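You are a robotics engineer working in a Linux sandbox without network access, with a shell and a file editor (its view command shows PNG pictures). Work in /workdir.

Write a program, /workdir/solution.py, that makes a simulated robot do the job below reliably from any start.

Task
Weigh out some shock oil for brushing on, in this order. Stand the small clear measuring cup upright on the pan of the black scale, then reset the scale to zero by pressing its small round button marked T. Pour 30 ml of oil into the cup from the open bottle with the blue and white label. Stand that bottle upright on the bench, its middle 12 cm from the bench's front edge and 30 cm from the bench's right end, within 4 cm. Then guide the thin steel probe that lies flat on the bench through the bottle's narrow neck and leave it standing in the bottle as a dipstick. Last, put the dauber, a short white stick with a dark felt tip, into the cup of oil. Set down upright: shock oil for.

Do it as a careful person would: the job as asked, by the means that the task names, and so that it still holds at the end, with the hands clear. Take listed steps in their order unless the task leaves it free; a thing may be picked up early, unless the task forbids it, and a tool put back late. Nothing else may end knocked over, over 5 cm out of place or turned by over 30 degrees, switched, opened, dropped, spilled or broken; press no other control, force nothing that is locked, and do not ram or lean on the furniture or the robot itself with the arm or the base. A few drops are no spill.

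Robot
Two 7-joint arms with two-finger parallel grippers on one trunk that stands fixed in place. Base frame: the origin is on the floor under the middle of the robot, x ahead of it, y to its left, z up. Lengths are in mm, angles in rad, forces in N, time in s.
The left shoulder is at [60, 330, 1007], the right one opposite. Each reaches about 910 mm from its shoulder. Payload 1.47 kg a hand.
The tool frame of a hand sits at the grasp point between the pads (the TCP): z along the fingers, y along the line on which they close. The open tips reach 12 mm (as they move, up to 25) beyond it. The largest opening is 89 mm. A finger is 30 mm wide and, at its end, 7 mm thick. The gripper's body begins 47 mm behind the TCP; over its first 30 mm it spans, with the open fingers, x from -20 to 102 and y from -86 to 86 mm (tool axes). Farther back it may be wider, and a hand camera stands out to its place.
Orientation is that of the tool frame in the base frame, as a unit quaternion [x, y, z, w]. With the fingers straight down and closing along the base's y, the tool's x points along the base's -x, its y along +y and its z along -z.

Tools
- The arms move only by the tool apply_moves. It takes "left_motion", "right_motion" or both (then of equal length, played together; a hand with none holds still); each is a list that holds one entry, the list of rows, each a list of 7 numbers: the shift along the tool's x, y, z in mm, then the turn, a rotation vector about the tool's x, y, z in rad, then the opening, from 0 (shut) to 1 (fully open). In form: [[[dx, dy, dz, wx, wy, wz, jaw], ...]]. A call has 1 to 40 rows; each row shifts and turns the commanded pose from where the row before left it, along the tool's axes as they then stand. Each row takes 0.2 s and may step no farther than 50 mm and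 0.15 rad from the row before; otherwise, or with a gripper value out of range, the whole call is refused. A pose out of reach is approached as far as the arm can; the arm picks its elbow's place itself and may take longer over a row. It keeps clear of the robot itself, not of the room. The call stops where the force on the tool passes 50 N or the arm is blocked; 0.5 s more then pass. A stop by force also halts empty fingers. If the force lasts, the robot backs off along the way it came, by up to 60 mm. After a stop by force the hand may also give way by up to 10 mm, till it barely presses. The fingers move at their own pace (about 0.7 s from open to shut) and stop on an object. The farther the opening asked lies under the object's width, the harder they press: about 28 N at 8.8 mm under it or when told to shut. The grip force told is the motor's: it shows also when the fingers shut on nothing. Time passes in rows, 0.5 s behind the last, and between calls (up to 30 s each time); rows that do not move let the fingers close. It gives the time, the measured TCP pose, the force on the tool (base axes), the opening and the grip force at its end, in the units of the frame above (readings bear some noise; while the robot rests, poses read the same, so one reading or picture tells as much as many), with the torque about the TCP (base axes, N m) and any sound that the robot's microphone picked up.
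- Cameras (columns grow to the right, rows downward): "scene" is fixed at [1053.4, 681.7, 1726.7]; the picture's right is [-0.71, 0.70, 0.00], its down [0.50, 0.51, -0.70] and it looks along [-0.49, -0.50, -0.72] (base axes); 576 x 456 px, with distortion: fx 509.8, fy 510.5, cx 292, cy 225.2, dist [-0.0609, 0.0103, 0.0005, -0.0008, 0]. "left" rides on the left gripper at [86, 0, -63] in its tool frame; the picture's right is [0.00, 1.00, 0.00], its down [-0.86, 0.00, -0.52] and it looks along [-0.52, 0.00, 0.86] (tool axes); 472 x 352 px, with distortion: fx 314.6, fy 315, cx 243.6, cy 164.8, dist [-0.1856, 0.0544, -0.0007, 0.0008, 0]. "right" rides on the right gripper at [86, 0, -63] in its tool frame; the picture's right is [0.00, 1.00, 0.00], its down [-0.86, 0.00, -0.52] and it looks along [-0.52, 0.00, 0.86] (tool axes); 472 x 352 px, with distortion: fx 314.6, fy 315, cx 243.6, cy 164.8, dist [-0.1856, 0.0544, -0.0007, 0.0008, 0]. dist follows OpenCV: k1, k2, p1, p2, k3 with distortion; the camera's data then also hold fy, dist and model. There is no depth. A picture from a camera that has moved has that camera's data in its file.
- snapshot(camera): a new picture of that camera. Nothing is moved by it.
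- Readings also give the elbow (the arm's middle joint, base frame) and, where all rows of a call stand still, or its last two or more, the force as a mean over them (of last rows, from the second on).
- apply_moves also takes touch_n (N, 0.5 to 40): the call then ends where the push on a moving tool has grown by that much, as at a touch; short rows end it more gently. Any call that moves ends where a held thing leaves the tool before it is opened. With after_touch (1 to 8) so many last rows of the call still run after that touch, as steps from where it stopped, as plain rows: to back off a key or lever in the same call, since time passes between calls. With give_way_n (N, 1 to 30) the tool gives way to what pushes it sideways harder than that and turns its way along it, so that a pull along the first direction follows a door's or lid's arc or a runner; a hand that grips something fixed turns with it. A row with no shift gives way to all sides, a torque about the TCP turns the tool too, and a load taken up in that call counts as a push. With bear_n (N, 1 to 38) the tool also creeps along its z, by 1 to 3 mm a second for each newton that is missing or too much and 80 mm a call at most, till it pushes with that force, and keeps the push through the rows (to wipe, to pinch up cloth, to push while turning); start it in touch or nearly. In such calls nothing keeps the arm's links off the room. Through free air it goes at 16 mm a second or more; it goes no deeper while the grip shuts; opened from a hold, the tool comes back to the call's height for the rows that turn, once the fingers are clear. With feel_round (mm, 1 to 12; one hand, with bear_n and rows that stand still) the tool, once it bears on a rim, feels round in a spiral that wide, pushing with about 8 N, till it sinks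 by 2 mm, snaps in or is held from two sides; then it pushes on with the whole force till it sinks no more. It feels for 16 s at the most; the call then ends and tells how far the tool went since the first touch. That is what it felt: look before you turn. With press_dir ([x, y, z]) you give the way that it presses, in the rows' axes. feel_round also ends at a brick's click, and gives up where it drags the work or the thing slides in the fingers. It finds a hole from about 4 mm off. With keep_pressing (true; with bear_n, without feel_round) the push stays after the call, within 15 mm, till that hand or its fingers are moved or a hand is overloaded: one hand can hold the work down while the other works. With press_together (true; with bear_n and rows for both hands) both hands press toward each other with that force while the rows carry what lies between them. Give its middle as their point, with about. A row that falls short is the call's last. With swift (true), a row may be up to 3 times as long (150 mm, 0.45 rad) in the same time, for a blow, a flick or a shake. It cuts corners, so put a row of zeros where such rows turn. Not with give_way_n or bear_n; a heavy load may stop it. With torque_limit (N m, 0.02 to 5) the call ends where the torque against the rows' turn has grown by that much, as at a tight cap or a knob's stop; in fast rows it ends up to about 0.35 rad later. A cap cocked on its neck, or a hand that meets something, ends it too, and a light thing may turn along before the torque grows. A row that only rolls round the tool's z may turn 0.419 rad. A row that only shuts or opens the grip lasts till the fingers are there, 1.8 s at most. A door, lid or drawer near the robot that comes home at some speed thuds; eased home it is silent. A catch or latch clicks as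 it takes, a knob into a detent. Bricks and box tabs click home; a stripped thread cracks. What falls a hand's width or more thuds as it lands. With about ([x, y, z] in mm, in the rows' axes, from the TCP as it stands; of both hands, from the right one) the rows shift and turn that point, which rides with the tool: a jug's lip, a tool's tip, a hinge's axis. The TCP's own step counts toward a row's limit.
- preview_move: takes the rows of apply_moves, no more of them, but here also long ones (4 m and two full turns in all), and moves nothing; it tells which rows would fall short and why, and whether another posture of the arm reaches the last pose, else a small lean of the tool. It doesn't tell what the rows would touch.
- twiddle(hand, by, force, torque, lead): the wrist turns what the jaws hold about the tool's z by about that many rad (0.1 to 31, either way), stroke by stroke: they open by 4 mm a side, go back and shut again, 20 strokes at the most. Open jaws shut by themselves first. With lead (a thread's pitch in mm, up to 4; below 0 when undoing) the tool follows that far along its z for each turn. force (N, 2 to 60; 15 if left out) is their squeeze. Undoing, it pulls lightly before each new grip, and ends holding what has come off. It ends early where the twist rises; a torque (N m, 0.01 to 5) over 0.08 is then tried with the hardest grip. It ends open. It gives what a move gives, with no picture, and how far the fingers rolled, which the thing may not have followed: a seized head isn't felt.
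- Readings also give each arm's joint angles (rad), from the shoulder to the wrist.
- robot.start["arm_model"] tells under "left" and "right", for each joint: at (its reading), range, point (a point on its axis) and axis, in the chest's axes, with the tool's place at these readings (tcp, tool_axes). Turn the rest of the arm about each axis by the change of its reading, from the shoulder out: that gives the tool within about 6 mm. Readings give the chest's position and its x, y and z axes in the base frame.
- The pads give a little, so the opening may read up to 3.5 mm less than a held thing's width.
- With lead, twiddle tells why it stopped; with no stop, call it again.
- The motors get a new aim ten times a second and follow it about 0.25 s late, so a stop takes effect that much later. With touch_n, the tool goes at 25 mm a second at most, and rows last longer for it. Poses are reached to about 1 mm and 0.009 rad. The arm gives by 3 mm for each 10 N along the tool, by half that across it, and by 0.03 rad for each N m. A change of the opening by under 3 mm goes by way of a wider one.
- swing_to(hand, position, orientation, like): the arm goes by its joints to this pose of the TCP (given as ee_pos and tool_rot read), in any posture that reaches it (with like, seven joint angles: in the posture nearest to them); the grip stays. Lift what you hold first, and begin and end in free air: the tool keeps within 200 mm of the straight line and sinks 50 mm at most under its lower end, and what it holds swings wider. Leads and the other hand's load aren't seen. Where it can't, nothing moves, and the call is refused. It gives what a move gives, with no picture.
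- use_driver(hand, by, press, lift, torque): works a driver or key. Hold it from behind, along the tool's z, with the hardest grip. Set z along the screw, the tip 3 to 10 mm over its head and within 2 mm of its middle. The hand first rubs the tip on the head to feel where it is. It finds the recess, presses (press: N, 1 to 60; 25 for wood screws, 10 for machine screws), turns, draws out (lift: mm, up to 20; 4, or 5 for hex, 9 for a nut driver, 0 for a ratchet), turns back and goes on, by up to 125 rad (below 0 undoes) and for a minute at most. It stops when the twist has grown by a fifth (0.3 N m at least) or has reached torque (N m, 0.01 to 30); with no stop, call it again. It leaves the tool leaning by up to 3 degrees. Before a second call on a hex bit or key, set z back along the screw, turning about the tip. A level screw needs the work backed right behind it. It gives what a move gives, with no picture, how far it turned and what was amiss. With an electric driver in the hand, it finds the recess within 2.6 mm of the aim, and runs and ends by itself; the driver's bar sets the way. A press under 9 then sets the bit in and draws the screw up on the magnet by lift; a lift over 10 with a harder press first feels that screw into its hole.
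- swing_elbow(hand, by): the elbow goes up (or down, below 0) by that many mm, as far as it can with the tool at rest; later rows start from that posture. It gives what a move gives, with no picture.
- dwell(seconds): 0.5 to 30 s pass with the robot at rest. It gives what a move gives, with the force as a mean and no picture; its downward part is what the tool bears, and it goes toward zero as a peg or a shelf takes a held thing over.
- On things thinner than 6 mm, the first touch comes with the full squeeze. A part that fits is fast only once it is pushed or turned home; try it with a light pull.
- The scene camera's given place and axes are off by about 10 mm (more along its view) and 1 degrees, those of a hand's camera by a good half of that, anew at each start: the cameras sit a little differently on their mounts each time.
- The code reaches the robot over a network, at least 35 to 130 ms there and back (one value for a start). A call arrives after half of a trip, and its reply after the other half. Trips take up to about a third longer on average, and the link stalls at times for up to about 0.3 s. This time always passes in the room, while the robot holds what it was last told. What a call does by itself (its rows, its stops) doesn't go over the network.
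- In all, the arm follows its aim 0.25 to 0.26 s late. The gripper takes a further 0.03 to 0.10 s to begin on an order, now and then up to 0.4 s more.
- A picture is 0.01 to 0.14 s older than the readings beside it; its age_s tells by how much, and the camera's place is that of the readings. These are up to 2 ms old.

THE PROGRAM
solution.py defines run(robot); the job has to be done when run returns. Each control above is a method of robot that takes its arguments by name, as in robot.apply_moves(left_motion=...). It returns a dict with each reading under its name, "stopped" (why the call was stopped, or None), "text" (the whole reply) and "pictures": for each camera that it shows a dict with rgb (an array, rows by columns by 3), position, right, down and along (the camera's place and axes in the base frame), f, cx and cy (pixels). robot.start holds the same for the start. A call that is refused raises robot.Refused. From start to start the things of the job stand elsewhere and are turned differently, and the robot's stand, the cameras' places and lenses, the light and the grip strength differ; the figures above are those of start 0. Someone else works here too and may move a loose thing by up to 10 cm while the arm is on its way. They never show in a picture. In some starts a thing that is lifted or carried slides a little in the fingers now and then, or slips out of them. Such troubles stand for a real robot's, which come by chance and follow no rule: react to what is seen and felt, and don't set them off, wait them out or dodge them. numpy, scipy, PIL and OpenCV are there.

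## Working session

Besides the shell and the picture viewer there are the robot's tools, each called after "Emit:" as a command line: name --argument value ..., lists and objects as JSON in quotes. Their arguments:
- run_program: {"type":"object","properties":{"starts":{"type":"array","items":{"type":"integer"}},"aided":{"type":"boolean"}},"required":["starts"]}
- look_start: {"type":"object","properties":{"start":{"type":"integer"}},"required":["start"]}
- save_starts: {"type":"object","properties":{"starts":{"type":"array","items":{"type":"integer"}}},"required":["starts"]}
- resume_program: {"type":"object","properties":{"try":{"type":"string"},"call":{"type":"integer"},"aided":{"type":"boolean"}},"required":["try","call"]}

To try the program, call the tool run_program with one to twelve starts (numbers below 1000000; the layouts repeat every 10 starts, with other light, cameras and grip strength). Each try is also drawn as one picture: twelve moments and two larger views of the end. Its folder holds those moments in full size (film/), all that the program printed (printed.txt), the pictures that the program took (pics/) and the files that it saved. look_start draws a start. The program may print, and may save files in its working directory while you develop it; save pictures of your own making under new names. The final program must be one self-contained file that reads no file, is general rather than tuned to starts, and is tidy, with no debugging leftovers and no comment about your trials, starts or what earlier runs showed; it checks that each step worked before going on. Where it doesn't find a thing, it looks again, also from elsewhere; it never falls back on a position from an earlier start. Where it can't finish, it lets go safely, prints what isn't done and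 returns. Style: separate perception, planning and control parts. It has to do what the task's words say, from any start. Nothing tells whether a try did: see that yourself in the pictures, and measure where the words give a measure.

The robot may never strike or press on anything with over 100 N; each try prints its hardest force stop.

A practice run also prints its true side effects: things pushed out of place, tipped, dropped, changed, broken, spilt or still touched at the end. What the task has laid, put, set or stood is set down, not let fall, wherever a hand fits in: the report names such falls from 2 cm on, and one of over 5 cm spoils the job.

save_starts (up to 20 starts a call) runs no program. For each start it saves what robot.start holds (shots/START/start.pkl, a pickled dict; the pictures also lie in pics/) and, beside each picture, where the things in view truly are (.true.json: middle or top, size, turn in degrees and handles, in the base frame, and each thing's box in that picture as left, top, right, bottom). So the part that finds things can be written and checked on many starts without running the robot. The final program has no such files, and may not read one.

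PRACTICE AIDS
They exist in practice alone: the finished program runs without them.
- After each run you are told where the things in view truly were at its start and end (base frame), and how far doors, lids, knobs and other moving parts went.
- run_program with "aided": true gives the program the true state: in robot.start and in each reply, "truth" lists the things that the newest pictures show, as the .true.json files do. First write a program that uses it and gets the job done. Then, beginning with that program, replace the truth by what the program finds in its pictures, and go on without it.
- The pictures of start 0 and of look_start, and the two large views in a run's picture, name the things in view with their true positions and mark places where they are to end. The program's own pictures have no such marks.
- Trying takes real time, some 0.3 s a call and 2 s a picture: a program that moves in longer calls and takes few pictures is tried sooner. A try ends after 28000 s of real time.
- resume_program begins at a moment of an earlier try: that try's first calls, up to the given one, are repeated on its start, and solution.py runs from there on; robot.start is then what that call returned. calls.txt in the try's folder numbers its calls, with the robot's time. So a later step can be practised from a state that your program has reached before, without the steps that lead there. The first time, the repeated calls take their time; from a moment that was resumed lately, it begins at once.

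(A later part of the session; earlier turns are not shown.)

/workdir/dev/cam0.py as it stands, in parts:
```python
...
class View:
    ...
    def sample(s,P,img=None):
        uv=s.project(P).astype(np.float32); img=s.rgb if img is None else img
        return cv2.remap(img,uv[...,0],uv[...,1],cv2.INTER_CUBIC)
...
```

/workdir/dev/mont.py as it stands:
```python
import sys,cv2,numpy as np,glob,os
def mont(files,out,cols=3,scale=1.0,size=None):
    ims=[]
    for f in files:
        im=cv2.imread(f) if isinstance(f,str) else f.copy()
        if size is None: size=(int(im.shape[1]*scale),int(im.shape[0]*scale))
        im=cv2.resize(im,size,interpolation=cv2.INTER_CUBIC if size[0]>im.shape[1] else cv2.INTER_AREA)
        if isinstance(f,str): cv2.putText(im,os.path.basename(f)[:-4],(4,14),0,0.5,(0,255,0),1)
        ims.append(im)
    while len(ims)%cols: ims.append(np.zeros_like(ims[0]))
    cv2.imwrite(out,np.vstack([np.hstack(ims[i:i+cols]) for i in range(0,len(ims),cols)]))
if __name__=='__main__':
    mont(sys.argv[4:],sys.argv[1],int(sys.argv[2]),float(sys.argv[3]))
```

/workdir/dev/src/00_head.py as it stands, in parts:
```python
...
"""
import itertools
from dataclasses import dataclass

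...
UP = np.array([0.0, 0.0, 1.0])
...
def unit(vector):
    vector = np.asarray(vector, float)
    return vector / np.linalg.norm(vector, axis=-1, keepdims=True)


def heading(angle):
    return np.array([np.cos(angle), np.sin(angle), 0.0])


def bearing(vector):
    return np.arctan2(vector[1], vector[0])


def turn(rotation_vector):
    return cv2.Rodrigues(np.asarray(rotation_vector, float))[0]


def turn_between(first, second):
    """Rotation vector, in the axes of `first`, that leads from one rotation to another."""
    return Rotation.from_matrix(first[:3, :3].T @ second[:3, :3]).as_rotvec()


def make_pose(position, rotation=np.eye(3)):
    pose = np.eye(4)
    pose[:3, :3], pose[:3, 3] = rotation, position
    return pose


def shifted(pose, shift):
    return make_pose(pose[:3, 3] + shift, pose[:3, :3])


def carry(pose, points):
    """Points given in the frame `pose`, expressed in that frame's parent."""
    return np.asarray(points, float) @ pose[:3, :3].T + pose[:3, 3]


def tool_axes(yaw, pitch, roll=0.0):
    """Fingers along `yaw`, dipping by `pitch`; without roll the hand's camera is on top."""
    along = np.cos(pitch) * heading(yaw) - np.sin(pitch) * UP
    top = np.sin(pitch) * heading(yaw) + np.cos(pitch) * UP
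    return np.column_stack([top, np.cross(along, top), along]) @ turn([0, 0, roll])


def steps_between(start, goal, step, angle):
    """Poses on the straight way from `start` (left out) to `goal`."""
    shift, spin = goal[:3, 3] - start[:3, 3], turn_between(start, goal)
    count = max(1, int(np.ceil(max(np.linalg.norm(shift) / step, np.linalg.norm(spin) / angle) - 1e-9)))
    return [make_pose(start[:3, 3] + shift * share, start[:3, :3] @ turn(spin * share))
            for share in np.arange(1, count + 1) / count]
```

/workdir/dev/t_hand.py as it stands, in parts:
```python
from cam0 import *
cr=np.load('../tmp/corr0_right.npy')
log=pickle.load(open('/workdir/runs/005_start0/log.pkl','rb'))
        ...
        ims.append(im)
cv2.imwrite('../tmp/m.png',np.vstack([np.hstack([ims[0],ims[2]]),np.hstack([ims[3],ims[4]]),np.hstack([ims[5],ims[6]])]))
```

```bash
cd /workdir/dev && rm src/30_kin.py && cat > src/10_models.py <<'EOF'
# ======================================================================================
# Models of the things and of the hand
# ======================================================================================

@dataclass(frozen=True)
class Thing:
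    """A thing that is round about its own z axis. Its frame lies in the middle of its foot."""
    name: str
    profile: tuple  # (height, radius) from the foot up

    @property
    def height(self):
        return self.profile[-1][0]

    def radius(self, height):
        return np.interp(height, *zip(*self.profile))

    def skin(self):
        """Points on the surface, in the thing's frame."""
        heights = np.linspace(0, self.height, int(self.height / 6) + 2)
        angles = np.linspace(0, 2 * np.pi, 16, endpoint=False)
        return np.array([self.radius(h) * heading(a) + h * UP for h in heights for a in angles])

    def distance(self, pose, points):
        local = (points - pose[:3, 3]) @ pose[:3, :3]
        aside = np.hypot(local[:, 0], local[:, 1]) - self.radius(local[:, 2])
        beyond = np.maximum(local[:, 2] - self.height, -local[:, 2])
        return np.hypot(np.maximum(aside, 0), np.maximum(beyond, 0)) + np.minimum(np.maximum(aside, beyond), 0)


CUP = Thing("cup", ((0, 18.5), (50, 24.7)))
BOTTLE = Thing("bottle", ((0, 16), (3, 18), (68, 18), (75, 16.3), (82, 12), (85, 12), (85.1, 9.3), (98, 9.3)))
DAUBER = Thing("dauber", ((0, 11), (14, 11), (14.1, 7), (70, 5)))
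PROBE = Thing("probe", ((0, 1), (5, 1.7), (78, 1.7), (82, 3.5), (150, 3.5)))  # its foot is its tip

# The scale's frame lies in the middle of its display; x leads to the pan, y to the left.
DISPLAY_SIZE = np.array([24.2, 60.2])
SCALE_HEIGHT = 18.0
SCALE_MIDDLE, SCALE_HALF = np.array([85.5, 0, -9]), np.array([110, 85, 9])
PAN = np.array([103.5, 0, 0])
TARE_BUTTON = np.array([0, -55.0, 3])

FULL_GAP = 89.0
CLUTTER_HEIGHT = 20.0  # small things that lie about are allowed for everywhere on the bench


def finger_reach(gap):
    """How far the fingertips stand out beyond the TCP; the fingers swing on 55 mm links."""
    return np.sqrt(55 ** 2 - (gap / 2 - 9) ** 2) - 30


def box_skin(low, high, spacing):
    grids = [np.linspace(a, b, int(np.ceil((b - a) / spacing)) + 1) for a, b in zip(low, high)]
    points = np.stack(np.meshgrid(*grids), -1).reshape(-1, 3)
    return points[np.any(np.isclose(points, low) | np.isclose(points, high), axis=1)]


@functools.cache
def hand_balls(gap):
    """Gripper, camera and flange as balls (x, y, z, radius) in the tool frame."""
    tip, half = finger_reach(gap), gap / 2
    knuckle = np.array([0, 42 + 0.42 * gap, -38 - 0.3 * gap])
    finger = np.vstack([box_skin([-15, half, tip - 11], [15, half + 7, tip], 7.5),
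                        box_skin([-15, half, tip - 40], [15, half + 13, tip - 11], 7.5)])
    links = np.vstack([np.linspace([0, half + 9, tip - 46], knuckle, 5), np.linspace(knuckle, [0, 42, -85], 5)])
    body = box_skin([-1, -51, -150], [1, 51, -47], [0.3, 9, 9])
    body[:, 0] *= np.interp(body[:, 2], [-150, -56, -47], [38, 28, 22])
    parts = [(finger, 0), (finger * [1, -1, 1], 0), (links, 11), (links * [1, -1, 1], 11), (body, 0),
             (box_skin([-58, -18, -118], [-33, 18, -80], 9), 0),
             (np.linspace([35, 0, -120], [80, 0, -88], 6), 8), (np.array([[90, 0, -78]]), 23),
             (np.linspace([0, 0, -165], [0, 0, -265], 6), 42)]
    return np.vstack([np.c_[points, np.full(len(points), radius)] for points, radius in parts])


EOF
python3 - <<'EOF'
import re
p='/workdir/dev/src/10_models.py'; s=open(p).read()
s=s.replace("""    grids = [np.linspace(a, b, int(np.ceil((b - a) / spacing)) + 1) for a, b in zip(low, high)]
""","""    counts = np.ceil(np.subtract(high, low) / spacing).astype(int) + 1
    grids = [np.linspace(*span) for span in zip(low, high, counts)]
""")
open(p,'w').write(s)
p='/workdir/dev/src/00_head.py'; s=open(p).read()
s=s.replace("import itertools\n","import functools\nimport itertools\n")
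open(p,'w').write(s)
EOF
cat > src/30_plan.py <<'EOF'
# ======================================================================================
# Planning
# ======================================================================================

class Chain:
    """Kinematics of one arm, from the model that the robot hands out."""

    EASE = np.array([0, 0, 0.4, 0, 0.15, 0, 0.03])  # pull of each joint towards zero

    def __init__(self, model, chest):
        self.points = carry(chest, model["point"])
        self.axes = unit(np.array(model["axis"]) @ chest[:3, :3].T)
        self.at = np.array(model["at"])
        self.low, self.high = np.array(model["range"]).T
        self.tool = chest @ make_pose(model["tcp"], np.array(model["tool_axes"]).T)
        self.shoulder = self.points[0]

    def forward(self, joints):
        """The tool's pose, and a point on and the direction of each joint's axis."""
        rotation, shift = np.eye(3), np.zeros(3)
        points, axes = np.empty((7, 3)), np.empty((7, 3))
        for i, change in enumerate(joints - self.at):
            points[i], axes[i] = rotation @ self.points[i] + shift, rotation @ self.axes[i]
            rotation = rotation @ turn(self.axes[i] * change)
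            shift = points[i] - rotation @ self.points[i]
        return make_pose(shift, rotation) @ self.tool, points, axes

    def solve(self, pose, joints, rounds=10, easing=0):
        """Joint angles for `pose` by the least motion from `joints`, as the arm finds them, or None."""
        for i in range(rounds + easing):
            tool, points, axes = self.forward(joints)
            error = np.r_[(pose[:3, 3] - tool[:3, 3]) / 300, cv2.Rodrigues(pose[:3, :3] @ tool[:3, :3].T)[0].ravel()]
            size = np.linalg.norm(error)
            if size < 3e-3 and i >= easing:
                return joints
            jacobian = np.vstack([np.cross(axes, tool[:3, 3] - points).T / 300, axes.T])
            inverse = jacobian.T @ np.linalg.inv(jacobian @ jacobian.T + (1e-4 + 0.05 * size) * np.eye(6))
            step = inverse @ error
            if i < easing:
                ease = -joints * self.EASE
                step += ease - inverse @ (jacobian @ ease)
            joints = np.clip(joints + step / max(1.0, 2 * np.abs(step).max()), self.low, self.high)
        return None

    def easy_posture(self, pose):
        """Joint angles for `pose` with the elbow up and the wrist little twisted, or None."""
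        seed = np.array([0, 0.2, 0, 1.8, 0, 0, 0])
        seed[0] = bearing(pose[:3, 3] - 150 * pose[:3, 2] - self.shoulder) * np.sign(self.axes[0][2])
        for joint, angles in ((5, np.linspace(-1.2, 1.6, 5)), (6, np.linspace(-2.8, 2.8, 7))):
            tries = [np.where(np.arange(7) == joint, angle, seed) for angle in angles]
            column = 2 if joint == 5 else 0
            seed = max(tries, key=lambda joints: self.forward(joints)[0][:3, column] @ pose[:3, column])
        return self.solve(pose, seed, easing=14)

    def slack(self, joints):
        """How far the arm is from its joints' ends and from full stretch."""
        return min((joints - self.low).min(), (self.high - joints).min(), joints[3] - 0.5)

    def balls(self, joints):
        """Forearm and wrist as balls (x, y, z, radius) in the base frame."""
        _, points, axes = self.forward(joints)
        forearm = np.linspace(points[3], points[5], 6)
        wrist = points[5] + np.outer([-55, 0, 55], axes[5])
        return np.vstack([np.c_[forearm, np.full(6, 60)], np.c_[wrist, np.full(3, 50)]])


def box_distance(local, half):
    beyond = np.abs(local) - half
    return np.linalg.norm(np.maximum(beyond, 0), axis=1) + np.minimum(beyond.max(axis=1), 0)


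class Room:
    """What is known of the bench and the things on it."""

    def __init__(self):
        self.bench = None  # frame at the bench top's front right corner, x inwards, y to the left
        self.scale = None
        self.things = {}   # Thing -> pose, for the things that no hand holds

    @property
    def top(self):
        return self.bench[2, 3]

    def distance(self, points, skip=(), clutter=CLUTTER_HEIGHT):
        """Distance of each point from the nearest obstacle."""
        local = (points - self.bench[:3, 3]) @ self.bench[:3, :3]
        spans = [box_distance(local - [1000, 1500, -200 + clutter], [1000, 1500, 200]),
                 box_distance(local - [1390, 1500, 0], [1000, 1500, 150]),
                 box_distance((points - self.scale[:3, 3]) @ self.scale[:3, :3] - SCALE_MIDDLE, SCALE_HALF)]
        spans += [thing.distance(pose, points) for thing, pose in self.things.items() if thing not in skip]
        return np.min(spans, axis=0)


@dataclass
class Load:
    thing: Thing
    pose: np.ndarray  # of the thing in the tool frame


class Mover:
    """Plans for one arm while the other one rests."""

    def __init__(self, chain, room, other_balls):
        self.chain, self.room = chain, room
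        self.other_balls, self.other_tree = other_balls, cKDTree(other_balls[:, :3])

    def clearance(self, pose, joints, gap, load=None, skip=(), clutter=CLUTTER_HEIGHT):
        """Least distance of arm, hand and load from the room and from the other arm."""
        hand = hand_balls(round(gap))
        balls = [np.c_[carry(pose, hand[:, :3]), hand[:, 3]]]
        if joints is not None:
            balls.append(self.chain.balls(joints))
        balls = np.vstack(balls)
        least = (self.room.distance(balls[:, :3], skip, clutter) - balls[:, 3]).min()
        if load is not None:
            skin = carry(pose @ load.pose, load.thing.skin())
            least = min(least, self.room.distance(skin, skip, clutter).min())
        sparse = np.vstack([balls[::7], balls[balls[:, 3] > 20]])
        spans, nearest = self.other_tree.query(sparse[:, :3], k=3, distance_upper_bound=200)
        radii = np.append(self.other_balls[:, 3], 0)[nearest]
        return min(least, (spans - radii - sparse[:, 3:]).min() - 20)

    def follow(self, joints, start, goals, gap, **conditions):
        """Simulate straight moves through `goals`: (last joints, least clearance, least slack) or None."""
        clearance = slack = np.inf
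        for goal in goals:
            for pose in steps_between(start, goal, 20, 0.09):
                before, joints = joints, self.chain.solve(pose, joints)
                if joints is None or np.abs(joints - before).max() > 0.5:
                    return None
                clearance = min(clearance, self.clearance(pose, joints, gap, **conditions))
                slack = min(slack, self.chain.slack(joints))
            start = goal
        return joints, clearance, slack

    def route(self, joints, start, goal, gap, **conditions):
        """The lowest clear way to `goal`, as (corner poses, last joints), or None."""
        ends = min(self.clearance(pose, None, gap, **conditions) for pose in (start, goal))
        wanted = min(22.0, ends - 1.5)
        level = max(start[2, 3], goal[2, 3])
        for rise in (None, 0, 30, 60, 100, 150):
            corners = [goal]
            if rise is not None:
                corners = [shifted(pose, (level + rise - pose[2, 3]) * UP) for pose in (start, goal)] + corners
            outcome = self.follow(joints, start, corners, gap, **conditions)
            if outcome and outcome[1] >= wanted and outcome[2] > min(0.08, self.chain.slack(joints) - 0.02):
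                return corners, outcome[0]
        return None


EOF
cat > src/40_control.py <<'EOF'
# ======================================================================================
# Control
# ======================================================================================

class Arm:
    """One arm: its readings, its commanded pose and its moves."""

    def __init__(self, robot, side, readings):
        self.robot, self.side, self.readings = robot, side, readings
        chest = make_pose(readings["chest position"], np.array(readings["chest axes"]).T)
        self.chain = Chain(readings["arm_model"][side], chest)
        self.aim = self.pose
        self.opening = self.gap
        self.load = None

    @property
    def pose(self):
        rotation = Rotation.from_quat(self.readings[self.side + "_tool_rot"]).as_matrix()
        return make_pose(self.readings[self.side + "_ee_pos"], rotation)

    @property
    def joints(self):
        return np.array(self.readings[self.side + "_joint angles"])

    @property
    def gap(self):
        return self.readings[self.side + "_finger_gap"]

    def balls(self):
        hand = hand_balls(round(self.gap))
        return np.vstack([np.c_[carry(self.pose, hand[:, :3]), hand[:, 3]], self.chain.balls(self.joints)])

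    def is_at(self, pose, distance=6.0, angle=0.04):
        return (np.linalg.norm(self.pose[:3, 3] - pose[:3, 3]) < distance
                and np.linalg.norm(turn_between(self.pose, pose)) < angle)

    def play(self, poses, **options):
        """One row for each pose. Returns why the arm stopped early, or None."""
        for first in range(0, len(poses), 40):
            rows = []
            for pose in poses[first:first + 40]:
                shift = self.aim[:3, :3].T @ (pose[:3, 3] - self.aim[:3, 3])
                rows.append([*shift.tolist(), *turn_between(self.aim, pose).tolist(),
                             min(1.0, float(self.opening) / FULL_GAP)])
                self.aim = pose
            reply = self.robot.apply_moves(**{self.side + "_motion": [rows]}, **options)
            self.readings.update(reply)
            if reply["stopped"] or not self.is_at(self.aim):
                self.aim = self.pose
                return reply["stopped"] or "the arm fell short"
        return None

    def move(self, *goals, step=45.0, angle=0.14, **options):
        """Straight moves through `goals`, with a gentle start and end."""
        poses, start = [], self.aim
        for goal in goals:
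            poses += steps_between(start, goal, step, angle)
            start = goal
        first, before_last = poses[0], ([self.aim] + poses)[-2]
        poses[-1:] = [part_way(before_last, poses[-1], 0.7), poses[-1], poses[-1]]
        if len(poses) > 3:
            poses.insert(0, part_way(self.aim, first, 0.3))
        return self.play(poses, **options)

    def trim(self, goal, tolerance=1.0):
        """Take out what the arm's friction left of the way to `goal`."""
        for _ in range(2):
            error = goal[:3, 3] - self.pose[:3, 3]
            if not tolerance < np.linalg.norm(error) < 6:
                break
            self.play([shifted(self.aim, 0.7 * error)])

    def touch(self, direction, distance, force=2.5, step=1.0):
        """Creep along `direction`; True if something was met within `distance`."""
        goal = shifted(self.aim, distance * direction)
        return self.play(steps_between(self.aim, goal, step, 1), touch_n=force) is not None

    def swing(self, pose, joints):
        reply = self.robot.swing_to(hand=self.side, position=pose[:3, 3].tolist(), like=joints.tolist(),
                                    orientation=Rotation.from_matrix(pose[:3, :3]).as_quat().tolist())
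        self.readings.update(reply)
        self.aim = pose if self.is_at(pose) and not reply["stopped"] else self.pose

    def set_opening(self, opening):
        self.opening = opening
        self.play([self.aim])

    def wait(self, seconds):
        self.readings.update(self.robot.dwell(seconds=seconds))


EOF
python3 - <<'EOF'
p='/workdir/dev/src/00_head.py'; s=open(p).read()
i=s.index('def steps_between')
s=s[:i]+'''def part_way(start, goal, share):
    position = start[:3, 3] + share * (goal[:3, 3] - start[:3, 3])
    return make_pose(position, start[:3, :3] @ turn(share * turn_between(start, goal)))


def steps_between(start, goal, step, angle):
    """Poses on the straight way from `start` (left out) to `goal`."""
    length, spin = np.linalg.norm(goal[:3, 3] - start[:3, 3]), np.linalg.norm(turn_between(start, goal))
    count = max(1, int(np.ceil(max(length / step, spin / angle) - 1e-9)))
    return [part_way(start, goal, i / count) for i in range(1, count)] + [goal]


'''
open(p,'w').write(s)
EOF
cat > t_pour.py <<'EOF'
for f in ('00_head','10_models','30_plan','40_control'): exec(open(f'src/{f}.py').read())
import pickle,time,json
np.set_printoptions(precision=2,suppress=True,linewidth=200)
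rad=np.radians
def truth_room(s):
    th={}
    for c in ('scene','left','right'):
        for t in json.load(open(f'../shots/{s}/pics/000_{c}.true.json'))['things']: th[t['name']]=t
    r=Room(); b=th['bench front']['top']; r.bench=make_pose([b[0]-125,b[1]-600,860])
    r.scale=make_pose(np.array(th['kitchen scale pan']['top'])-PAN)
    for T,n in ((CUP,'measuring cup'),(BOTTLE,'shock oil bottle'),(DAUBER,'felt dauber')): r.things[T]=make_pose([*th[n]['centre'][:2],860])
    return r
def pour_pose(lip,psi,gamma,tilt):
    u=heading(psi); R=turn(np.cross(UP,u)*tilt)@turn(UP*gamma)
    low=np.cos(tilt)*u-np.sin(tilt)*UP
    return make_pose(lip-98*R[:,2]-8.5*low,R)
if __name__=='__main__':
  for s in (0,6):
    st=pickle.load(open(f'../shots/{s}/start.pkl','rb')); room=truth_room(s)
    L=Arm(None,'left',st); R=Arm(None,'right',st); m=Mover(L.chain,room,R.balls()+[0,0,1000,0])
    pan=carry(room.scale,PAN); room.things={CUP:make_pose(pan)}
    for p0 in (25,35):
      G=make_pose([0,0,46],tool_axes(0,rad(p0))); load=Load(BOTTLE,np.linalg.inv(G))
      for gam in (-90,-70,-50,-30,-10):
        for rel in (-90,-75,-60,-45,-30):
            psi=gam+rel; out=[]
            q=L.chain.easy_posture(pour_pose(pan+[0,0,100],rad(psi),rad(gam),rad(0))@G)
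            if q is None: continue
            prev=pour_pose(pan+[0,0,100],rad(psi),rad(gam),0)@G
            for th in (55,70,85,100):
                for h in range(54,120,3):
                    P=pour_pose(pan+[0,0,h]-4*heading(rad(psi)),rad(psi),rad(gam),rad(th))@G
                    if m.clearance(P,None,36,load,clutter=0)>6: break
                o=m.follow(q,prev,[P],36,clutter=0) if q is not None else None
                prev=P; q=o and o[0]
                out.append((h-50,o and round(o[1]),o and round(float(o[2]),2)))
            if q is not None: print(s,p0,gam,psi,out,q)
EOF
time python3 t_pour.py | sed 's/np.float64//g'
```

```text
0 25 -90 -135 [(58, -18, 0.91), (25, 6, 0.98), (16, 15, 1.13), (10, 19, 1.13)] [ 1.35  0.64 -0.93  2.03  0.24 -0.17 -1.74]
0 25 -90 -120 [(58, -15, 0.97), (25, 8, 1.25), (16, 17, 1.28), (10, 21, 1.26)] [ 1.11  0.5  -0.64  1.76 -0.66  0.58 -0.93]
0 25 -70 -160 [(64, -16, 0.91), (40, -5, 0.97), (19, -39, 0.79), (10, -60, 0.66)] [-0.25  1.09  0.7   1.82 -0.71 -1.   -1.98]
0 25 -70 -145 [(55, -18, 0.94), (25, 3, 1.01), (16, 9, 0.84), (10, 3, 0.67)] [ 0.24  0.69  0.24  2.05 -0.03 -0.99 -1.98]
0 25 -70 -130 [(55, -21, 0.96), (25, 3, 1.07), (16, 12, 1.05), (10, 16, 1.05)] [ 1.35  0.74 -0.92  2.11  0.29 -0.5  -1.54]
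0 25 -70 -115 [(58, -18, 0.98), (25, 6, 1.22), (16, 15, 1.26), (10, 19, 1.3)] [ 0.43  0.38  0.17  1.85 -1.45  0.72 -0.23]
0 25 -70 -100 [(58, -15, 1.0), (25, 8, 1.24), (16, 17, 1.14), (10, 21, 1.03)] [ 0.3   0.57  0.5   1.53 -1.14  1.26 -0.48]
0 25 -50 -140 [(64, -16, 0.79), (40, 4, 0.63), (19, -28, 0.49), (10, -50, 0.37)] [ 0.82  0.94 -0.49  1.94  0.1  -1.29 -1.38]
0 25 -50 -125 [(55, -18, 1.01), (25, 3, 1.0), (16, 9, 0.94), (10, 13, 0.9)] [ 1.38  0.96 -0.95  2.11  0.44 -0.76 -1.32]
0 25 -50 -110 [(55, -21, 1.06), (25, 3, 1.07), (16, 12, 1.08), (10, 16, 1.04)] [ 1.68  1.02 -1.39  2.04 -0.57 -0.01 -0.28]
0 25 -50 -95 [(58, -18, 1.09), (25, 6, 1.25), (16, 15, 1.28), (10, 19, 1.18)] [ 0.21  0.55  0.64  1.68 -1.42  1.28 -0.12]
0 25 -50 -80 [(58, -15, 1.11), (25, 8, 1.16), (16, 17, 0.96), (10, 21, 0.71)] [ 0.28  0.82  0.77  1.21 -1.24  1.73 -0.27]
0 25 -30 -120 [(64, -16, 0.88), (40, 4, 0.77), (19, 6, 0.69), (10, -7, 0.62)] [ 1.24  1.06 -0.75  1.97  0.73 -1.04 -1.42]
0 25 -30 -105 [(55, -18, 0.97), (25, 3, 1.08), (16, 9, 0.79), (10, 13, 0.54)] [ 1.77  1.52 -1.36  2.03  0.93 -0.06 -1.16]
0 25 -30 -90 [(55, -21, 0.96), (25, 3, 1.04), (16, 12, 0.87), (10, 16, 0.74)] [ 1.77  1.32 -1.45  1.88  0.25  0.51 -0.72]
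0 25 -30 -75 [(58, -18, 0.96), (25, 6, 1.25), (16, 15, 1.14), (10, 19, 0.96)] [ 1.51  1.04 -1.2   1.46 -0.05  1.11 -0.57]
0 25 -30 -60 [(58, -15, 0.95), (25, 8, 1.08), (16, 17, 0.76), (10, 21, 0.24)] [ 1.02  1.09 -0.8   0.74 -0.06  1.76 -0.51]
0 25 -10 -100 [(64, -16, 0.9), (40, 4, 0.82), (19, 6, 0.74), (10, 0, 0.67)] [ 1.28  1.13 -0.64  1.64  1.44 -0.99 -2.04]
0 25 -10 -85 [(55, -18, 0.79), (25, 3, 0.66), (16, 9, 0.46), (10, 13, 0.22)] [ 1.01  1.13 -0.29  1.07  1.85 -1.24 -2.83]
0 35 -90 -150 [(58, -21, 0.65), (25, 6, 0.26), (16, 10, 0.26), (10, 14, 0.24)] [-0.04  0.78  0.81  1.97  0.51 -0.93 -2.82]
0 35 -90 -135 [(55, -18, 1.11), (25, 8, 1.22), (16, 14, 1.18), (10, 17, 1.14)] [ 1.54  0.88 -1.22  2.02 -0.16 -0.11 -1.13]
0 35 -90 -120 [(34, -17, 1.11), (25, 11, 1.23), (16, 17, 1.22), (10, 20, 1.19)] [ 1.17  0.57 -0.67  1.69 -0.8   0.72 -0.76]
0 35 -70 -160 [(64, -18, 1.11), (61, 6, 0.91), (49, -10, 0.71), (28, -53, 0.54)] [-0.2   1.06  0.77  1.9  -0.4  -1.11 -2.19]
0 35 -70 -145 [(55, -21, 1.1), (37, 7, 1.02), (16, 6, 0.77), (10, -3, 0.57)] [ 0.37  0.74  0.23  1.99  0.27 -1.09 -2.12]
0 35 -70 -130 [(58, -21, 1.13), (25, 6, 1.1), (16, 10, 1.07), (10, 14, 0.94)] [ 1.61  1.12 -1.3   2.1   0.06 -0.33 -0.93]
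0 35 -70 -115 [(55, -18, 1.21), (25, 8, 1.28), (16, 14, 1.32), (10, 17, 1.28)] [ 0.81  0.45 -0.18  1.78 -1.36  0.85 -0.2 ]
0 35 -70 -100 [(34, -17, 1.21), (25, 11, 1.14), (16, 17, 1.03), (10, 20, 0.91)] [ 0.65  0.63  0.1   1.41 -1.03  1.34 -0.5 ]
0 35 -50 -140 [(64, -18, 0.96), (61, 6, 0.79), (49, 6, 0.61), (28, -29, 0.44)] [ 0.9   0.9  -0.45  1.93  0.38 -1.22 -1.52]
0 35 -50 -125 [(55, -21, 1.04), (37, 7, 1.04), (16, 6, 0.98), (10, 9, 0.7)] [ 1.64  1.36 -1.28  2.09  0.5  -0.44 -0.93]
0 35 -50 -110 [(58, -21, 1.08), (25, 6, 1.23), (16, 10, 1.26), (10, 14, 1.29)] [ 1.18  0.52 -0.59  1.86 -1.48  0.78  0.22]
0 35 -50 -95 [(55, -18, 1.08), (25, 8, 1.25), (16, 14, 1.15), (10, 17, 1.04)] [ 0.58  0.6   0.23  1.54 -1.27  1.36 -0.14]
0 35 -50 -80 [(34, -17, 1.08), (25, 11, 0.99), (16, 17, 0.75), (10, 20, 0.46)] [ 0.59  0.91  0.36  0.96 -1.08  1.81 -0.38]
0 35 -30 -120 [(64, -18, 1.02), (61, 6, 0.94), (49, 6, 0.68), (28, 3, 0.36)] [ 1.69  1.7  -1.37  2.03  0.85 -0.36 -0.8 ]
0 35 -30 -105 [(55, -21, 1.01), (37, 7, 0.92), (16, 6, 0.69), (10, 9, 0.5)] [ 1.8   1.56 -1.48  2.01  0.17  0.18 -0.42]
0 35 -30 -90 [(58, -21, 1.01), (25, 6, 1.15), (16, 10, 1.02), (10, 14, 0.91)] [ 1.66  1.15 -1.3   1.7  -0.26  0.77 -0.34]
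0 35 -30 -75 [(55, -18, 1.0), (25, 8, 1.12), (16, 14, 0.92), (10, 17, 0.69)] [ 1.28  1.01 -0.9   1.19 -0.34  1.41 -0.41]
0 35 -10 -100 [(64, -18, 0.76), (61, 6, 0.6), (49, 6, 0.43), (28, 3, 0.26)] [ 1.82  1.8  -1.56  1.98  0.15  0.27 -0.11]
0 35 -10 -85 [(55, -21, 0.91), (37, 7, 0.78), (16, 6, 0.67), (10, 9, 0.57)] [ 1.74  1.49 -1.45  1.71 -0.04  0.76 -0.22]
0 35 -10 -70 [(58, -21, 1.06), (25, 6, 0.95), (16, 10, 0.86), (10, 14, 0.75)] [ 1.48  1.29 -1.28  1.25 -0.08  1.33 -0.34]
6 25 -90 -150 [(55, -21, 0.5), (25, 3, 0.32), (16, 12, 0.0), (10, 16, 0.0)] [-0.11  0.94  0.86  1.58  0.51 -0.49 -3.05]
6 25 -90 -135 [(58, -18, 0.51), (25, 6, 0.87), (16, 15, 0.99), (10, 19, 1.07)] [ 0.95  0.79 -0.67  1.62  0.18 -0.04 -1.76]
6 25 -90 -120 [(58, -15, 0.52), (25, 8, 0.7), (16, 17, 0.78), (10, 21, 0.82)] [ 0.92  0.81 -0.64  1.33 -0.29  0.61 -1.25]
6 25 -70 -160 [(64, -16, 0.81), (40, 2, 0.65), (19, -35, 0.48), (10, -61, 0.3)] [-0.44  1.76  1.47  1.49 -0.78 -0.33 -2.7 ]
6 25 -70 -145 [(55, -18, 1.0), (25, 3, 1.06), (16, 9, 0.94), (10, -2, 0.81)] [-0.01  0.97  0.56  1.63 -0.09 -0.75 -2.25]
6 25 -70 -130 [(55, -21, 1.02), (25, 3, 1.14), (16, 12, 1.18), (10, 16, 1.18)] [ 1.    0.88 -0.73  1.71  0.2  -0.37 -1.53]
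6 25 -70 -115 [(58, -18, 1.02), (25, 6, 1.04), (16, 15, 1.03), (10, 19, 1.0)] [ 0.85  0.7  -0.51  1.5  -0.91  0.43 -0.59]
6 25 -70 -100 [(58, -15, 0.85), (25, 8, 0.79), (16, 17, 0.67), (10, 21, 0.53)] [ 0.61  0.85 -0.06  1.03 -0.8   1.14 -0.79]
6 25 -50 -140 [(64, -16, 1.02), (40, 4, 0.86), (19, -27, 0.71), (10, -47, 0.6)] [ 0.46  1.07 -0.17  1.48 -0.06 -1.06 -1.55]
6 25 -50 -125 [(55, -18, 1.07), (25, 3, 1.15), (16, 9, 1.09), (10, 13, 0.96)] [ 1.1   1.1  -0.91  1.72  0.34 -0.62 -1.26]
6 25 -50 -110 [(55, -21, 1.09), (25, 3, 1.16), (16, 12, 1.14), (10, 16, 1.11)] [ 1.22  0.93 -1.08  1.61 -0.93  0.14 -0.11]
6 25 -50 -95 [(58, -18, 1.06), (25, 6, 0.99), (16, 15, 0.89), (10, 19, 0.78)] [ 0.58  0.75  0.02  1.28 -1.14  1.04 -0.36]
6 25 -30 -120 [(64, -16, 1.09), (40, 4, 0.97), (19, 6, 0.77), (10, -5, 0.6)] [ 1.21  1.46 -1.15  1.64  0.67 -0.69 -1.  ]
6 25 -30 -105 [(55, -18, 1.18), (25, 3, 0.96), (16, 9, 0.78), (10, 13, 0.6)] [ 1.44  1.46 -1.41  1.75  0.15 -0.07 -0.52]
6 25 -30 -90 [(55, -21, 1.21), (25, 3, 1.15), (16, 12, 1.07), (10, 16, 0.98)] [ 1.32  1.07 -1.11  1.48 -0.41  0.58 -0.35]
6 25 -30 -75 [(58, -18, 1.04), (25, 6, 0.89), (16, 15, 0.66), (10, 19, 0.33)] [ 0.91  1.07 -0.59  0.83 -0.49  1.33 -0.47]
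6 25 -10 -100 [(64, -16, 0.69), (40, 4, 0.5), (19, 6, 0.31), (10, 6, 0.16)] [ 1.47  1.9  -1.61  1.71  0.57  0.04 -0.41]
6 25 -10 -85 [(55, -18, 0.79), (25, 3, 0.65), (16, 9, 0.55), (10, 13, 0.47)] [ 1.48  1.59 -1.52  1.53  0.25  0.52 -0.45]
6 25 -10 -70 [(55, -21, 0.92), (25, 3, 0.82), (16, 12, 0.73), (10, 16, 0.51)] [ 1.24  1.38 -1.35  1.01  0.11  1.16 -0.48]
6 35 -90 -150 [(58, -21, 0.48), (25, 6, 0.7), (16, 10, 0.59), (10, 14, 0.52)] [ 0.28  0.84  0.3   1.59  0.4  -0.61 -2.54]
6 35 -90 -135 [(55, -18, 0.48), (25, 8, 0.9), (16, 14, 1.01), (10, 17, 1.08)] [ 1.15  0.95 -0.98  1.61 -0.05 -0.02 -1.31]
6 35 -90 -120 [(34, -17, 0.48), (25, 11, 0.69), (16, 17, 0.74), (10, 20, 0.76)] [ 0.98  0.89 -0.7   1.26 -0.45  0.71 -1.07]
6 35 -70 -160 [(64, -18, 0.0), (61, 6, 0.0), (49, 6, 0.0), (28, -22, 0.0)] [-0.38  1.73  1.53  1.56 -0.41 -0.59 -3.05]
6 35 -70 -145 [(55, -21, 0.76), (37, 7, 0.64), (16, 6, 0.6), (10, 1, 0.53)] [ 0.07  1.05  0.64  1.55  0.2  -0.9  -2.52]
6 35 -70 -130 [(58, -21, 0.9), (25, 6, 1.1), (16, 10, 1.15), (10, 14, 0.93)] [ 1.24  1.13 -1.06  1.67  0.41 -0.25 -1.38]
6 35 -70 -115 [(55, -18, 0.91), (25, 8, 0.98), (16, 14, 0.98), (10, 17, 0.96)] [ 1.19  0.96 -0.99  1.46 -0.43  0.45 -0.76]
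6 35 -70 -100 [(34, -17, 0.76), (25, 11, 0.65), (16, 17, 0.51), (10, 20, 0.33)] [ 0.88  1.07 -0.6   0.83 -0.42  1.22 -0.9 ]
6 35 -50 -140 [(64, -18, 1.13), (61, 6, 0.97), (49, 6, 0.81), (28, -29, 0.65)] [ 0.7   1.09 -0.39  1.49  0.31 -1.01 -1.55]
6 35 -50 -125 [(55, -21, 1.17), (37, 7, 1.15), (16, 6, 0.88), (10, 9, 0.61)] [ 1.33  1.45 -1.32  1.72  0.34 -0.35 -0.79]
6 35 -50 -110 [(58, -21, 1.11), (25, 6, 1.09), (16, 10, 1.06), (10, 14, 1.03)] [ 1.22  0.96 -1.01  1.53 -0.91  0.41 -0.1 ]
6 35 -50 -95 [(55, -18, 0.94), (25, 8, 0.85), (16, 14, 0.73), (10, 17, 0.59)] [ 0.83  0.91 -0.33  1.09 -0.91  1.14 -0.43]
6 35 -30 -120 [(64, -18, 1.03), (61, 6, 0.81), (49, 6, 0.54), (28, 3, 0.24)] [ 1.38  1.82 -1.6   1.72  0.38 -0.25 -0.26]
6 35 -30 -105 [(55, -21, 1.17), (37, 7, 0.99), (16, 6, 0.8), (10, 9, 0.65)] [ 1.43  1.41 -1.41  1.62 -0.37  0.23 -0.04]
6 35 -30 -90 [(58, -21, 1.03), (25, 6, 0.95), (16, 10, 0.85), (10, 14, 0.74)] [ 1.15  1.04 -0.86  1.24 -0.68  0.94 -0.21]
6 35 -10 -100 [(64, -18, 0.86), (61, 6, 0.73), (49, 6, 0.58), (28, 3, 0.42)] [ 1.47  1.64 -1.56  1.6  -0.3   0.31  0.21]
6 35 -10 -85 [(55, -21, 1.02), (37, 7, 0.94), (16, 6, 0.82), (10, 9, 0.73)] [ 1.33  1.33 -1.22  1.28 -0.41  0.87 -0.06]
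real	0m38.515s
user	0m37.732s
sys	0m0.682s
```

```bash
cd /workdir/dev && cat > dbg.py <<'EOF'
import pickle, time
np.set_printoptions(precision=1,suppress=True,linewidth=200)
rad=np.radians
class Spy:
    """logs every call"""
    def __init__(s,robot):
        s._r=robot; s.start=robot.start; s.Refused=robot.Refused; s.log=[('start',None,{},robot.start)]; s.tag=None; s.truth={}; s.t=0
        s._take(robot.start)
    def _take(s,r):
        for t in r.get('truth',[]): s.truth[t['name']]=t
        s.t=r.get('t',s.t)
    def __getattr__(s,name):
        f=getattr(s._r,name)
        def g(**k):
            r=f(**k); s._take(r)
            s.log.append((name,s.tag,{a:b for a,b in k.items() if 'motion' not in a},r))
            if r.get('stopped'): print('  [%d] %s stopped: %s'%(len(s.log)-1,name,r['stopped'][:150]))
            for key in r:
                if any(w in key for w in ('sound','heard','short','micro')): print('  [%d]'%(len(s.log)-1),key,r[key])
            return r
        return g
    def save(s):
        pickle.dump(s.log,open('log.pkl','wb'))
EOF
cat > e4.py <<'EOF'
CAM_P=np.array([86.,0,-63]); CAM_A=np.array([-0.518,0,0.855])
def look_at(target,yaw,pitch,roll,dist,off=(0,0)):
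    R=tool_axes(rad(yaw),rad(pitch),rad(roll))
    ray=unit(CAM_A+off[0]*np.array([0,1,0])+off[1]*np.array([-0.855,0,-0.518]))
    return make_pose(np.asarray(target,float)-R@(CAM_P+dist*ray),R)
def pour_pose(lip,psi,gamma,tilt):
    u=heading(psi); R=turn(np.cross(UP,u)*tilt)@turn(UP*gamma)
    low=np.cos(tilt)*u-np.sin(tilt)*UP
    return make_pose(lip-98*R[:,2]-8.5*low,R)
def run(robot):
    spy=Spy(robot)
    try: job(spy)
    finally: spy.save()
def job(r):
    rd=dict(r.start); L=Arm(r,'left',rd); R=Arm(r,'right',rd); T=r.truth
    def snap(c,tag): r.tag=tag; o=r.snapshot(camera=c); r.tag=None; return o
    def sw(a,p): a.swing(p,a.chain.easy_posture(p))
    def foot(n): return np.array([*T[n]['centre'][:2],860.])
    pan=np.array(T['kitchen scale pan']['top']); btn=np.array(T['kitchen scale tare button']['handles'][0]); lcd=pan-PAN
    sw(R,make_pose([450,-250,1120],tool_axes(rad(20),rad(70))))
    G=make_pose(foot('measuring cup')+50*UP,tool_axes(rad(-10),rad(65)))
    sw(L,shifted(G,[-30,0,170])); snap('left','cup'); print(foot('measuring cup'))
    L.opening=72; L.move(shifted(G,-70*G[:3,2])); snap('left','cup'); print(foot('measuring cup'))
    L.move(G,step=20); snap('left','cup'); L.set_opening(44); print('gap',L.gap,rd['left_gripper_force'])
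    L.move(shifted(G,90*UP),step=25); snap('left','cupheld'); print('gap',L.gap,T['measuring cup'])
    P=make_pose(pan+50*UP,tool_axes(rad(-30),rad(55+10)))
    L.move(shifted(P,75*UP),shifted(P,4*UP)); snap('left','cupheld'); print(T['measuring cup'],L.pose[:3,3])
    print('touch',L.touch(-UP,10),L.pose[:3,3],rd['left_wrist_force'],rd['text'][:300]); L.set_opening(72)
    L.move(shifted(L.aim,-80*L.aim[:3,2])); snap('left','cuppan'); print(T['measuring cup'])
    B=make_pose(foot('shock oil bottle')+46*UP,tool_axes(rad(-20),rad(27)))
    L.move(shifted(L.aim,[0,0,60]),shifted(B,[-70,20,130]))
    P=make_pose(btn+25*UP,tool_axes(rad(25),rad(85))); R.opening=0
    R.move(shifted(P,60*UP)); snap('right','btn'); R.move(shifted(P,6*UP)); print('touch',R.touch(-UP,12,force=5),R.pose[:3,3],rd['right_wrist_force'],rd['text'][:300])
    R.move(shifted(P,60*UP)); snap('right','btn'); print(T['kitchen scale tare button'])
    R.opening=89; V=look_at(lcd,50,22,0,210,(0,-0.05)); R.move(shifted(V,40*UP),V); snap('right','lcd'); print(R.joints)
    L.move(shifted(B,-70*B[:3,2])); snap('left','bottle'); print(foot('shock oil bottle'))
    L.move(B,step=20); snap('left','bottle'); L.set_opening(20); print('gap',L.gap,rd['left_gripper_force'])
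    G=make_pose([0,0,46],tool_axes(0,rad(27)))
    L.move(shifted(B,60*UP),step=25); snap('left','bottleheld'); print(T['shock oil bottle'])
    psi,gam=rad(-120),rad(-68)
    def pp(th):
        h=np.interp(th,[40,55,70,85,100],[62,40,21,14,10]); back=np.interp(th,[40,55,70,100],[30,16,10,6])
        return pour_pose(pan+(50+h)*UP-back*heading(psi),psi,gam,rad(th))@G
    L.move(shifted(pp(30),[0,40,20]),pp(45),angle=0.1); print(L.joints)
    snap('right','pour'); snap('scene','pour'); snap('left','pour')
    for th in range(48,101,2):
        L.play([pp(th-1),pp(th)]); snap('right','pour%d'%th)
        oil=T.get('shock oil'); print(th,r.t,oil,T['shock oil bottle']['tilt'],rd['left_wrist_force'])
        if th in (70,80,90): snap('left','pour'); snap('scene','pour')
        if th in (76,84):
            for k in range(3): L.wait(1); snap('right','pour%d'%th); print(' wait',r.t)
        if th==92: break
    L.play([pp(t) for t in range(86,40,-7)]); snap('right','end'); L.wait(2); snap('right','end')
    print([t for t in r.log[-1][3]['truth']])
EOF
cat src/00_head.py src/10_models.py src/30_plan.py src/40_control.py dbg.py e4.py > ../solution.py
```

```text
(no output)
```

Emit:
run_program --starts '[0]' --aided true

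```text
start 0: the program ran to its end; ended at 84 s after 104 calls; force stops 0; side effects: shock oil tipped; shock oil is still touched; picture: runs/006_start0/film.png
truly, at the start (base frame, mm): measuring cup middle [692.0, 233.0, 885.0], turned 98.0 degrees; kitchen scale pan top [638.0, 0.0, 878.0], turned -90.0 degrees; kitchen scale tare button middle [534.0, -55.0, 879.0], slid to -0.0 (shut 0.0, open 2.0); shock oil bottle middle [581.0, 236.0, 909.0], turned -122.0 degrees; bench front top [605.0, 100.0, 860.0], turned -90.0 degrees; steel probe middle [575.0, -320.0, 863.0], turned -90.0 degrees; shock oil top [581.0, 236.0, 864.0], turned -122.0 degrees; felt dauber middle [492.0, 402.0, 895.0], turned -155.0 degrees; kitchen scale middle [620.0, 0.0, 869.0], turned -90.0 degrees
truly, at the end (base frame, mm): measuring cup middle [638.0, -1.0, 903.0], turned 78.0 degrees; kitchen scale pan top [638.0, 0.0, 878.0], turned -90.0 degrees; kitchen scale tare button middle [534.0, -55.0, 879.0], slid to -0.0 (shut 0.0, open 2.0); shock oil bottle middle [672.0, 57.0, 955.0], turned -180.0 degrees; bench front top [605.0, 100.0, 860.0], turned -90.0 degrees; steel probe middle [575.0, -320.0, 863.0], turned -90.0 degrees; shock oil top [687.0, 85.0, 924.0], turned -180.0 degrees; felt dauber middle [492.0, 402.0, 895.0], turned -155.0 degrees; kitchen scale middle [620.0, 0.0, 869.0], turned -90.0 degrees; tin of tyre dressing middle [770.0, 100.0, 864.0], turned -90.0 degrees; spare wheel middle [795.0, 35.0, 873.0], turned -90.0 degrees; spare wheel middle [826.0, -53.0, 873.0], turned -50.0 degrees; spare wheel middle [883.0, 54.0, 873.0], turned -10.0 degrees; block of solder cups middle [818.0, 208.0, 872.0], turned -76.0 degrees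; spare wheel middle [904.0, -22.0, 873.0], turned 30.0 degrees; iron stand middle [940.0, 140.0, 881.0], turned -90.0 degrees
truly, parts that move: kitchen scale tare button slides from 0 (shut) to 2 (open) mm: -0 at the start, -0 to 1.4 on the way, -0 at the end; steering wheel of the transmitter turns from 0 (shut) to 35 (open) degrees: -0 at the start, -0 to -0 on the way, -0 at the end; throttle trigger slides from 0 (shut) to 12 (open) mm: -0 at the start, -0 to -0 on the way, -0 at the end
689.0, 88.0, 947.0], 'size': [22.0, 22.0], 'yaw': 151.0} 88 [-0.5, 1.3, -1.0]
90 78.3 {'name': 'shock oil', 'top': [689.0, 88.0, 949.0], 'size': [22.0, 22.0], 'yaw': 150.0} 90 [-0.7, 0.0, -0.6]
92 79.4 {'name': 'shock oil', 'top': [688.0, 87.0, 951.0], 'size': [22.0, 22.0], 'yaw': 148.0} 92 [-0.3, -0.4, -0.1]
[{'name': 'measuring cup', 'centre': [638.0, -1.0, 903.0], 'size': [50.0, 49.0, 50.0], 'yaw': 78.0, 'tilt': 0, 'foot_top_z': [878.0, 928.0]}, {'name': 'kitchen scale pan', 'top': [638.0, 0.0, 878.0], 'size': [146.0, 140.0], 'yaw': -90.0}, {'name': 'kitchen scale tare button', 'centre': [534.0, -55.0, 879.0], 'handles': [[534.0, -55.0, 881.0]], 'moves': 'slides', 'axis': [0.0, 0.0, -1.0], 'now': -0.0, 'shut_open': [0.0, 2.0]}, {'name': 'shock oil bottle', 'centre': [672.0, 57.0, 955.0], 'size': [36.0, 36.0, 98.0], 'yaw': -180.0, 'tilt': 45, 'foot_top_z': [903.0, 1008.0]}, {'name': 'bench front', 'top': [605.0, 100.0, 860.0], 'size': [1100.0, 240.0], 'yaw': -90.0}, {'name': 'steel probe', 'centre': [575.0, -320.0, 863.0], 'size': [7.0, 7.0, 149.0], 'yaw': -90.0, 'tilt': 89, 'foot_top_z': [859.0, 867.0]}, {'name': 'shock oil', 'top': [687.0, 85.0, 924.0], 'size': [22.0, 22.0], 'yaw': -180.0}, {'name': 'felt dauber', 'centre': [492.0, 402.0, 895.0], 'size': [22.0, 22.0, 70.0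], 'yaw': -155.0, 'tilt': 0, 'foot_top_z': [860.0, 930.0]}, {'name': 'kitchen scale', 'centre': [620.0, 0.0, 869.0], 'size': [170.0, 220.0, 18.0], 'yaw': -90.0, 'tilt': 0, 'foot_top_z': [860.0, 878.0]}, {'name': 'tin of tyre dressing', 'centre': [770.0, 100.0, 864.0], 'size': [44.0, 43.0, 9.0], 'yaw': -90.0, 'tilt': 0, 'foot_top_z': [860.0, 869.0]}, {'name': 'spare wheel', 'centre': [795.0, 35.0, 873.0], 'size': [63.0, 63.0, 26.0], 'yaw': -90.0, 'tilt': 0, 'foot_top_z': [860.0, 886.0]}, {'name': 'spare wheel', 'centre': [826.0, -53.0, 873.0], 'size': [63.0, 63.0, 26.0], 'yaw': -50.0, 'tilt': 0, 'foot_top_z': [860.0, 886.0]}, {'name': 'spare wheel', 'centre': [883.0, 54.0, 873.0], 'size': [63.0, 63.0, 26.0], 'yaw': -10.0, 'tilt': 0, 'foot_top_z': [860.0, 886.0]}, {'name': 'block of solder cups', 'centre': [818.0, 208.0, 872.0], 'size': [70.0, 40.0, 25.0], 'yaw': -76.0, 'tilt': 0, 'foot_top_z': [860.0, 885.0]}, {'name': 'spare wheel', 'centre': [904.0, -22.0, 873.0], 'size': [63.0, 63.0, 26.0], 'yaw': 30.0, 'tilt': 0, 'foot_top_z': [860.0, 886.0]}, {'name': 'iron stand', 'centre': [940.0, 140.0, 881.0], 'size': [60.0, 140.0, 42.0], 'yaw': -90.0, 'tilt': 0, 'foot_top_z': [860.0, 902.0]}]
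```

```bash
cd /workdir/dev; head -24 ../runs/006_start0/printed.txt | cut -c1-260 | grep -v -E "^(left|right)_"; cat >> cam0.py <<'EOF'
def snaps(run):
    log=pickle.load(open(f'/workdir/runs/{run}/log.pkl','rb')); t=0
    for i,(n,tag,k,r) in enumerate(log):
        t=r.get('t',t)
        if n=='snapshot':
            for c,p in r['pictures'].items(): yield i,c,tag,t,p,r.get('truth')
EOF
python3 - <<'EOF'
from cam0 import *
from mont import mont
cr=np.load('../tmp/corr0_right.npy')
L=[];B=[]
for i,c,tag,t,p,tr in snaps('006_start0'):
    if c=='right' and tag!='btn':
        v=View(p,cr); Y,X=np.meshgrid(np.arange(32,-32,-.5),np.arange(548,520,-.5))
        im=v.sample(np.stack([X,Y,np.full_like(X,878)],-1))[...,::-1].copy(); im=cv2.copyMakeBorder(im,14,0,0,0,0); cv2.putText(im,f'{tag} {t}',(0,11),0,.4,(0,255,0),1); L.append(im)
    if c!='right' or tag in('btn','pour','pour76','pour84','pour92'):
        if not(c=='right' and B and B[-1][0]==tag and tag!='btn'):
            im=p['rgb'][...,::-1].copy(); cv2.putText(im,f'{i} {tag}',(0,14),0,.5,(0,255,0),1); B.append((tag,im))
mont(L,'../tmp/m2.png',11); mont([b for _,b in B][:24],'../tmp/m.png',5,size=(354,264))
EOF
```

```text
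[692. 233. 860.]
[692. 233. 860.]
gap 48.2 9.2
gap 48.2 {'name': 'measuring cup', 'centre': [694.0, 232.0, 976.0], 'size': [50.0, 49.0, 50.0], 'yaw': 98.0, 'tilt': 0, 'foot_top_z': [951.0, 1001.0]}
{'name': 'measuring cup', 'centre': [637.0, 0.0, 905.0], 'size': [50.0, 49.0, 50.0], 'yaw': 78.0, 'tilt': 0, 'foot_top_z': [880.0, 930.0]} [637.1  -0.2 930.3]
  [13] apply_moves stopped: stopped in row 7 (left hand): the force on the tool changed by as much as was asked; the commanded pose now lies on the row's line, as far along as th
touch True [637.8  -0.8 928.4] [-1.0, 0.7, 0.1] t: 18.4
{'name': 'measuring cup', 'centre': [638.0, -1.0, 903.0], 'size': [50.0, 49.0, 50.0], 'yaw': 78.0, 'tilt': 0, 'foot_top_z': [878.0, 928.0]}
  [21] apply_moves stopped: stopped in row 12 (right hand): the force on the tool changed by as much as was asked; the commanded pose now lies on the row's line, as far along as 
  [21] heard click
touch True [532.8 -53.6 904.1] [0.1, 0.5, 2.4] t: 31.1
```

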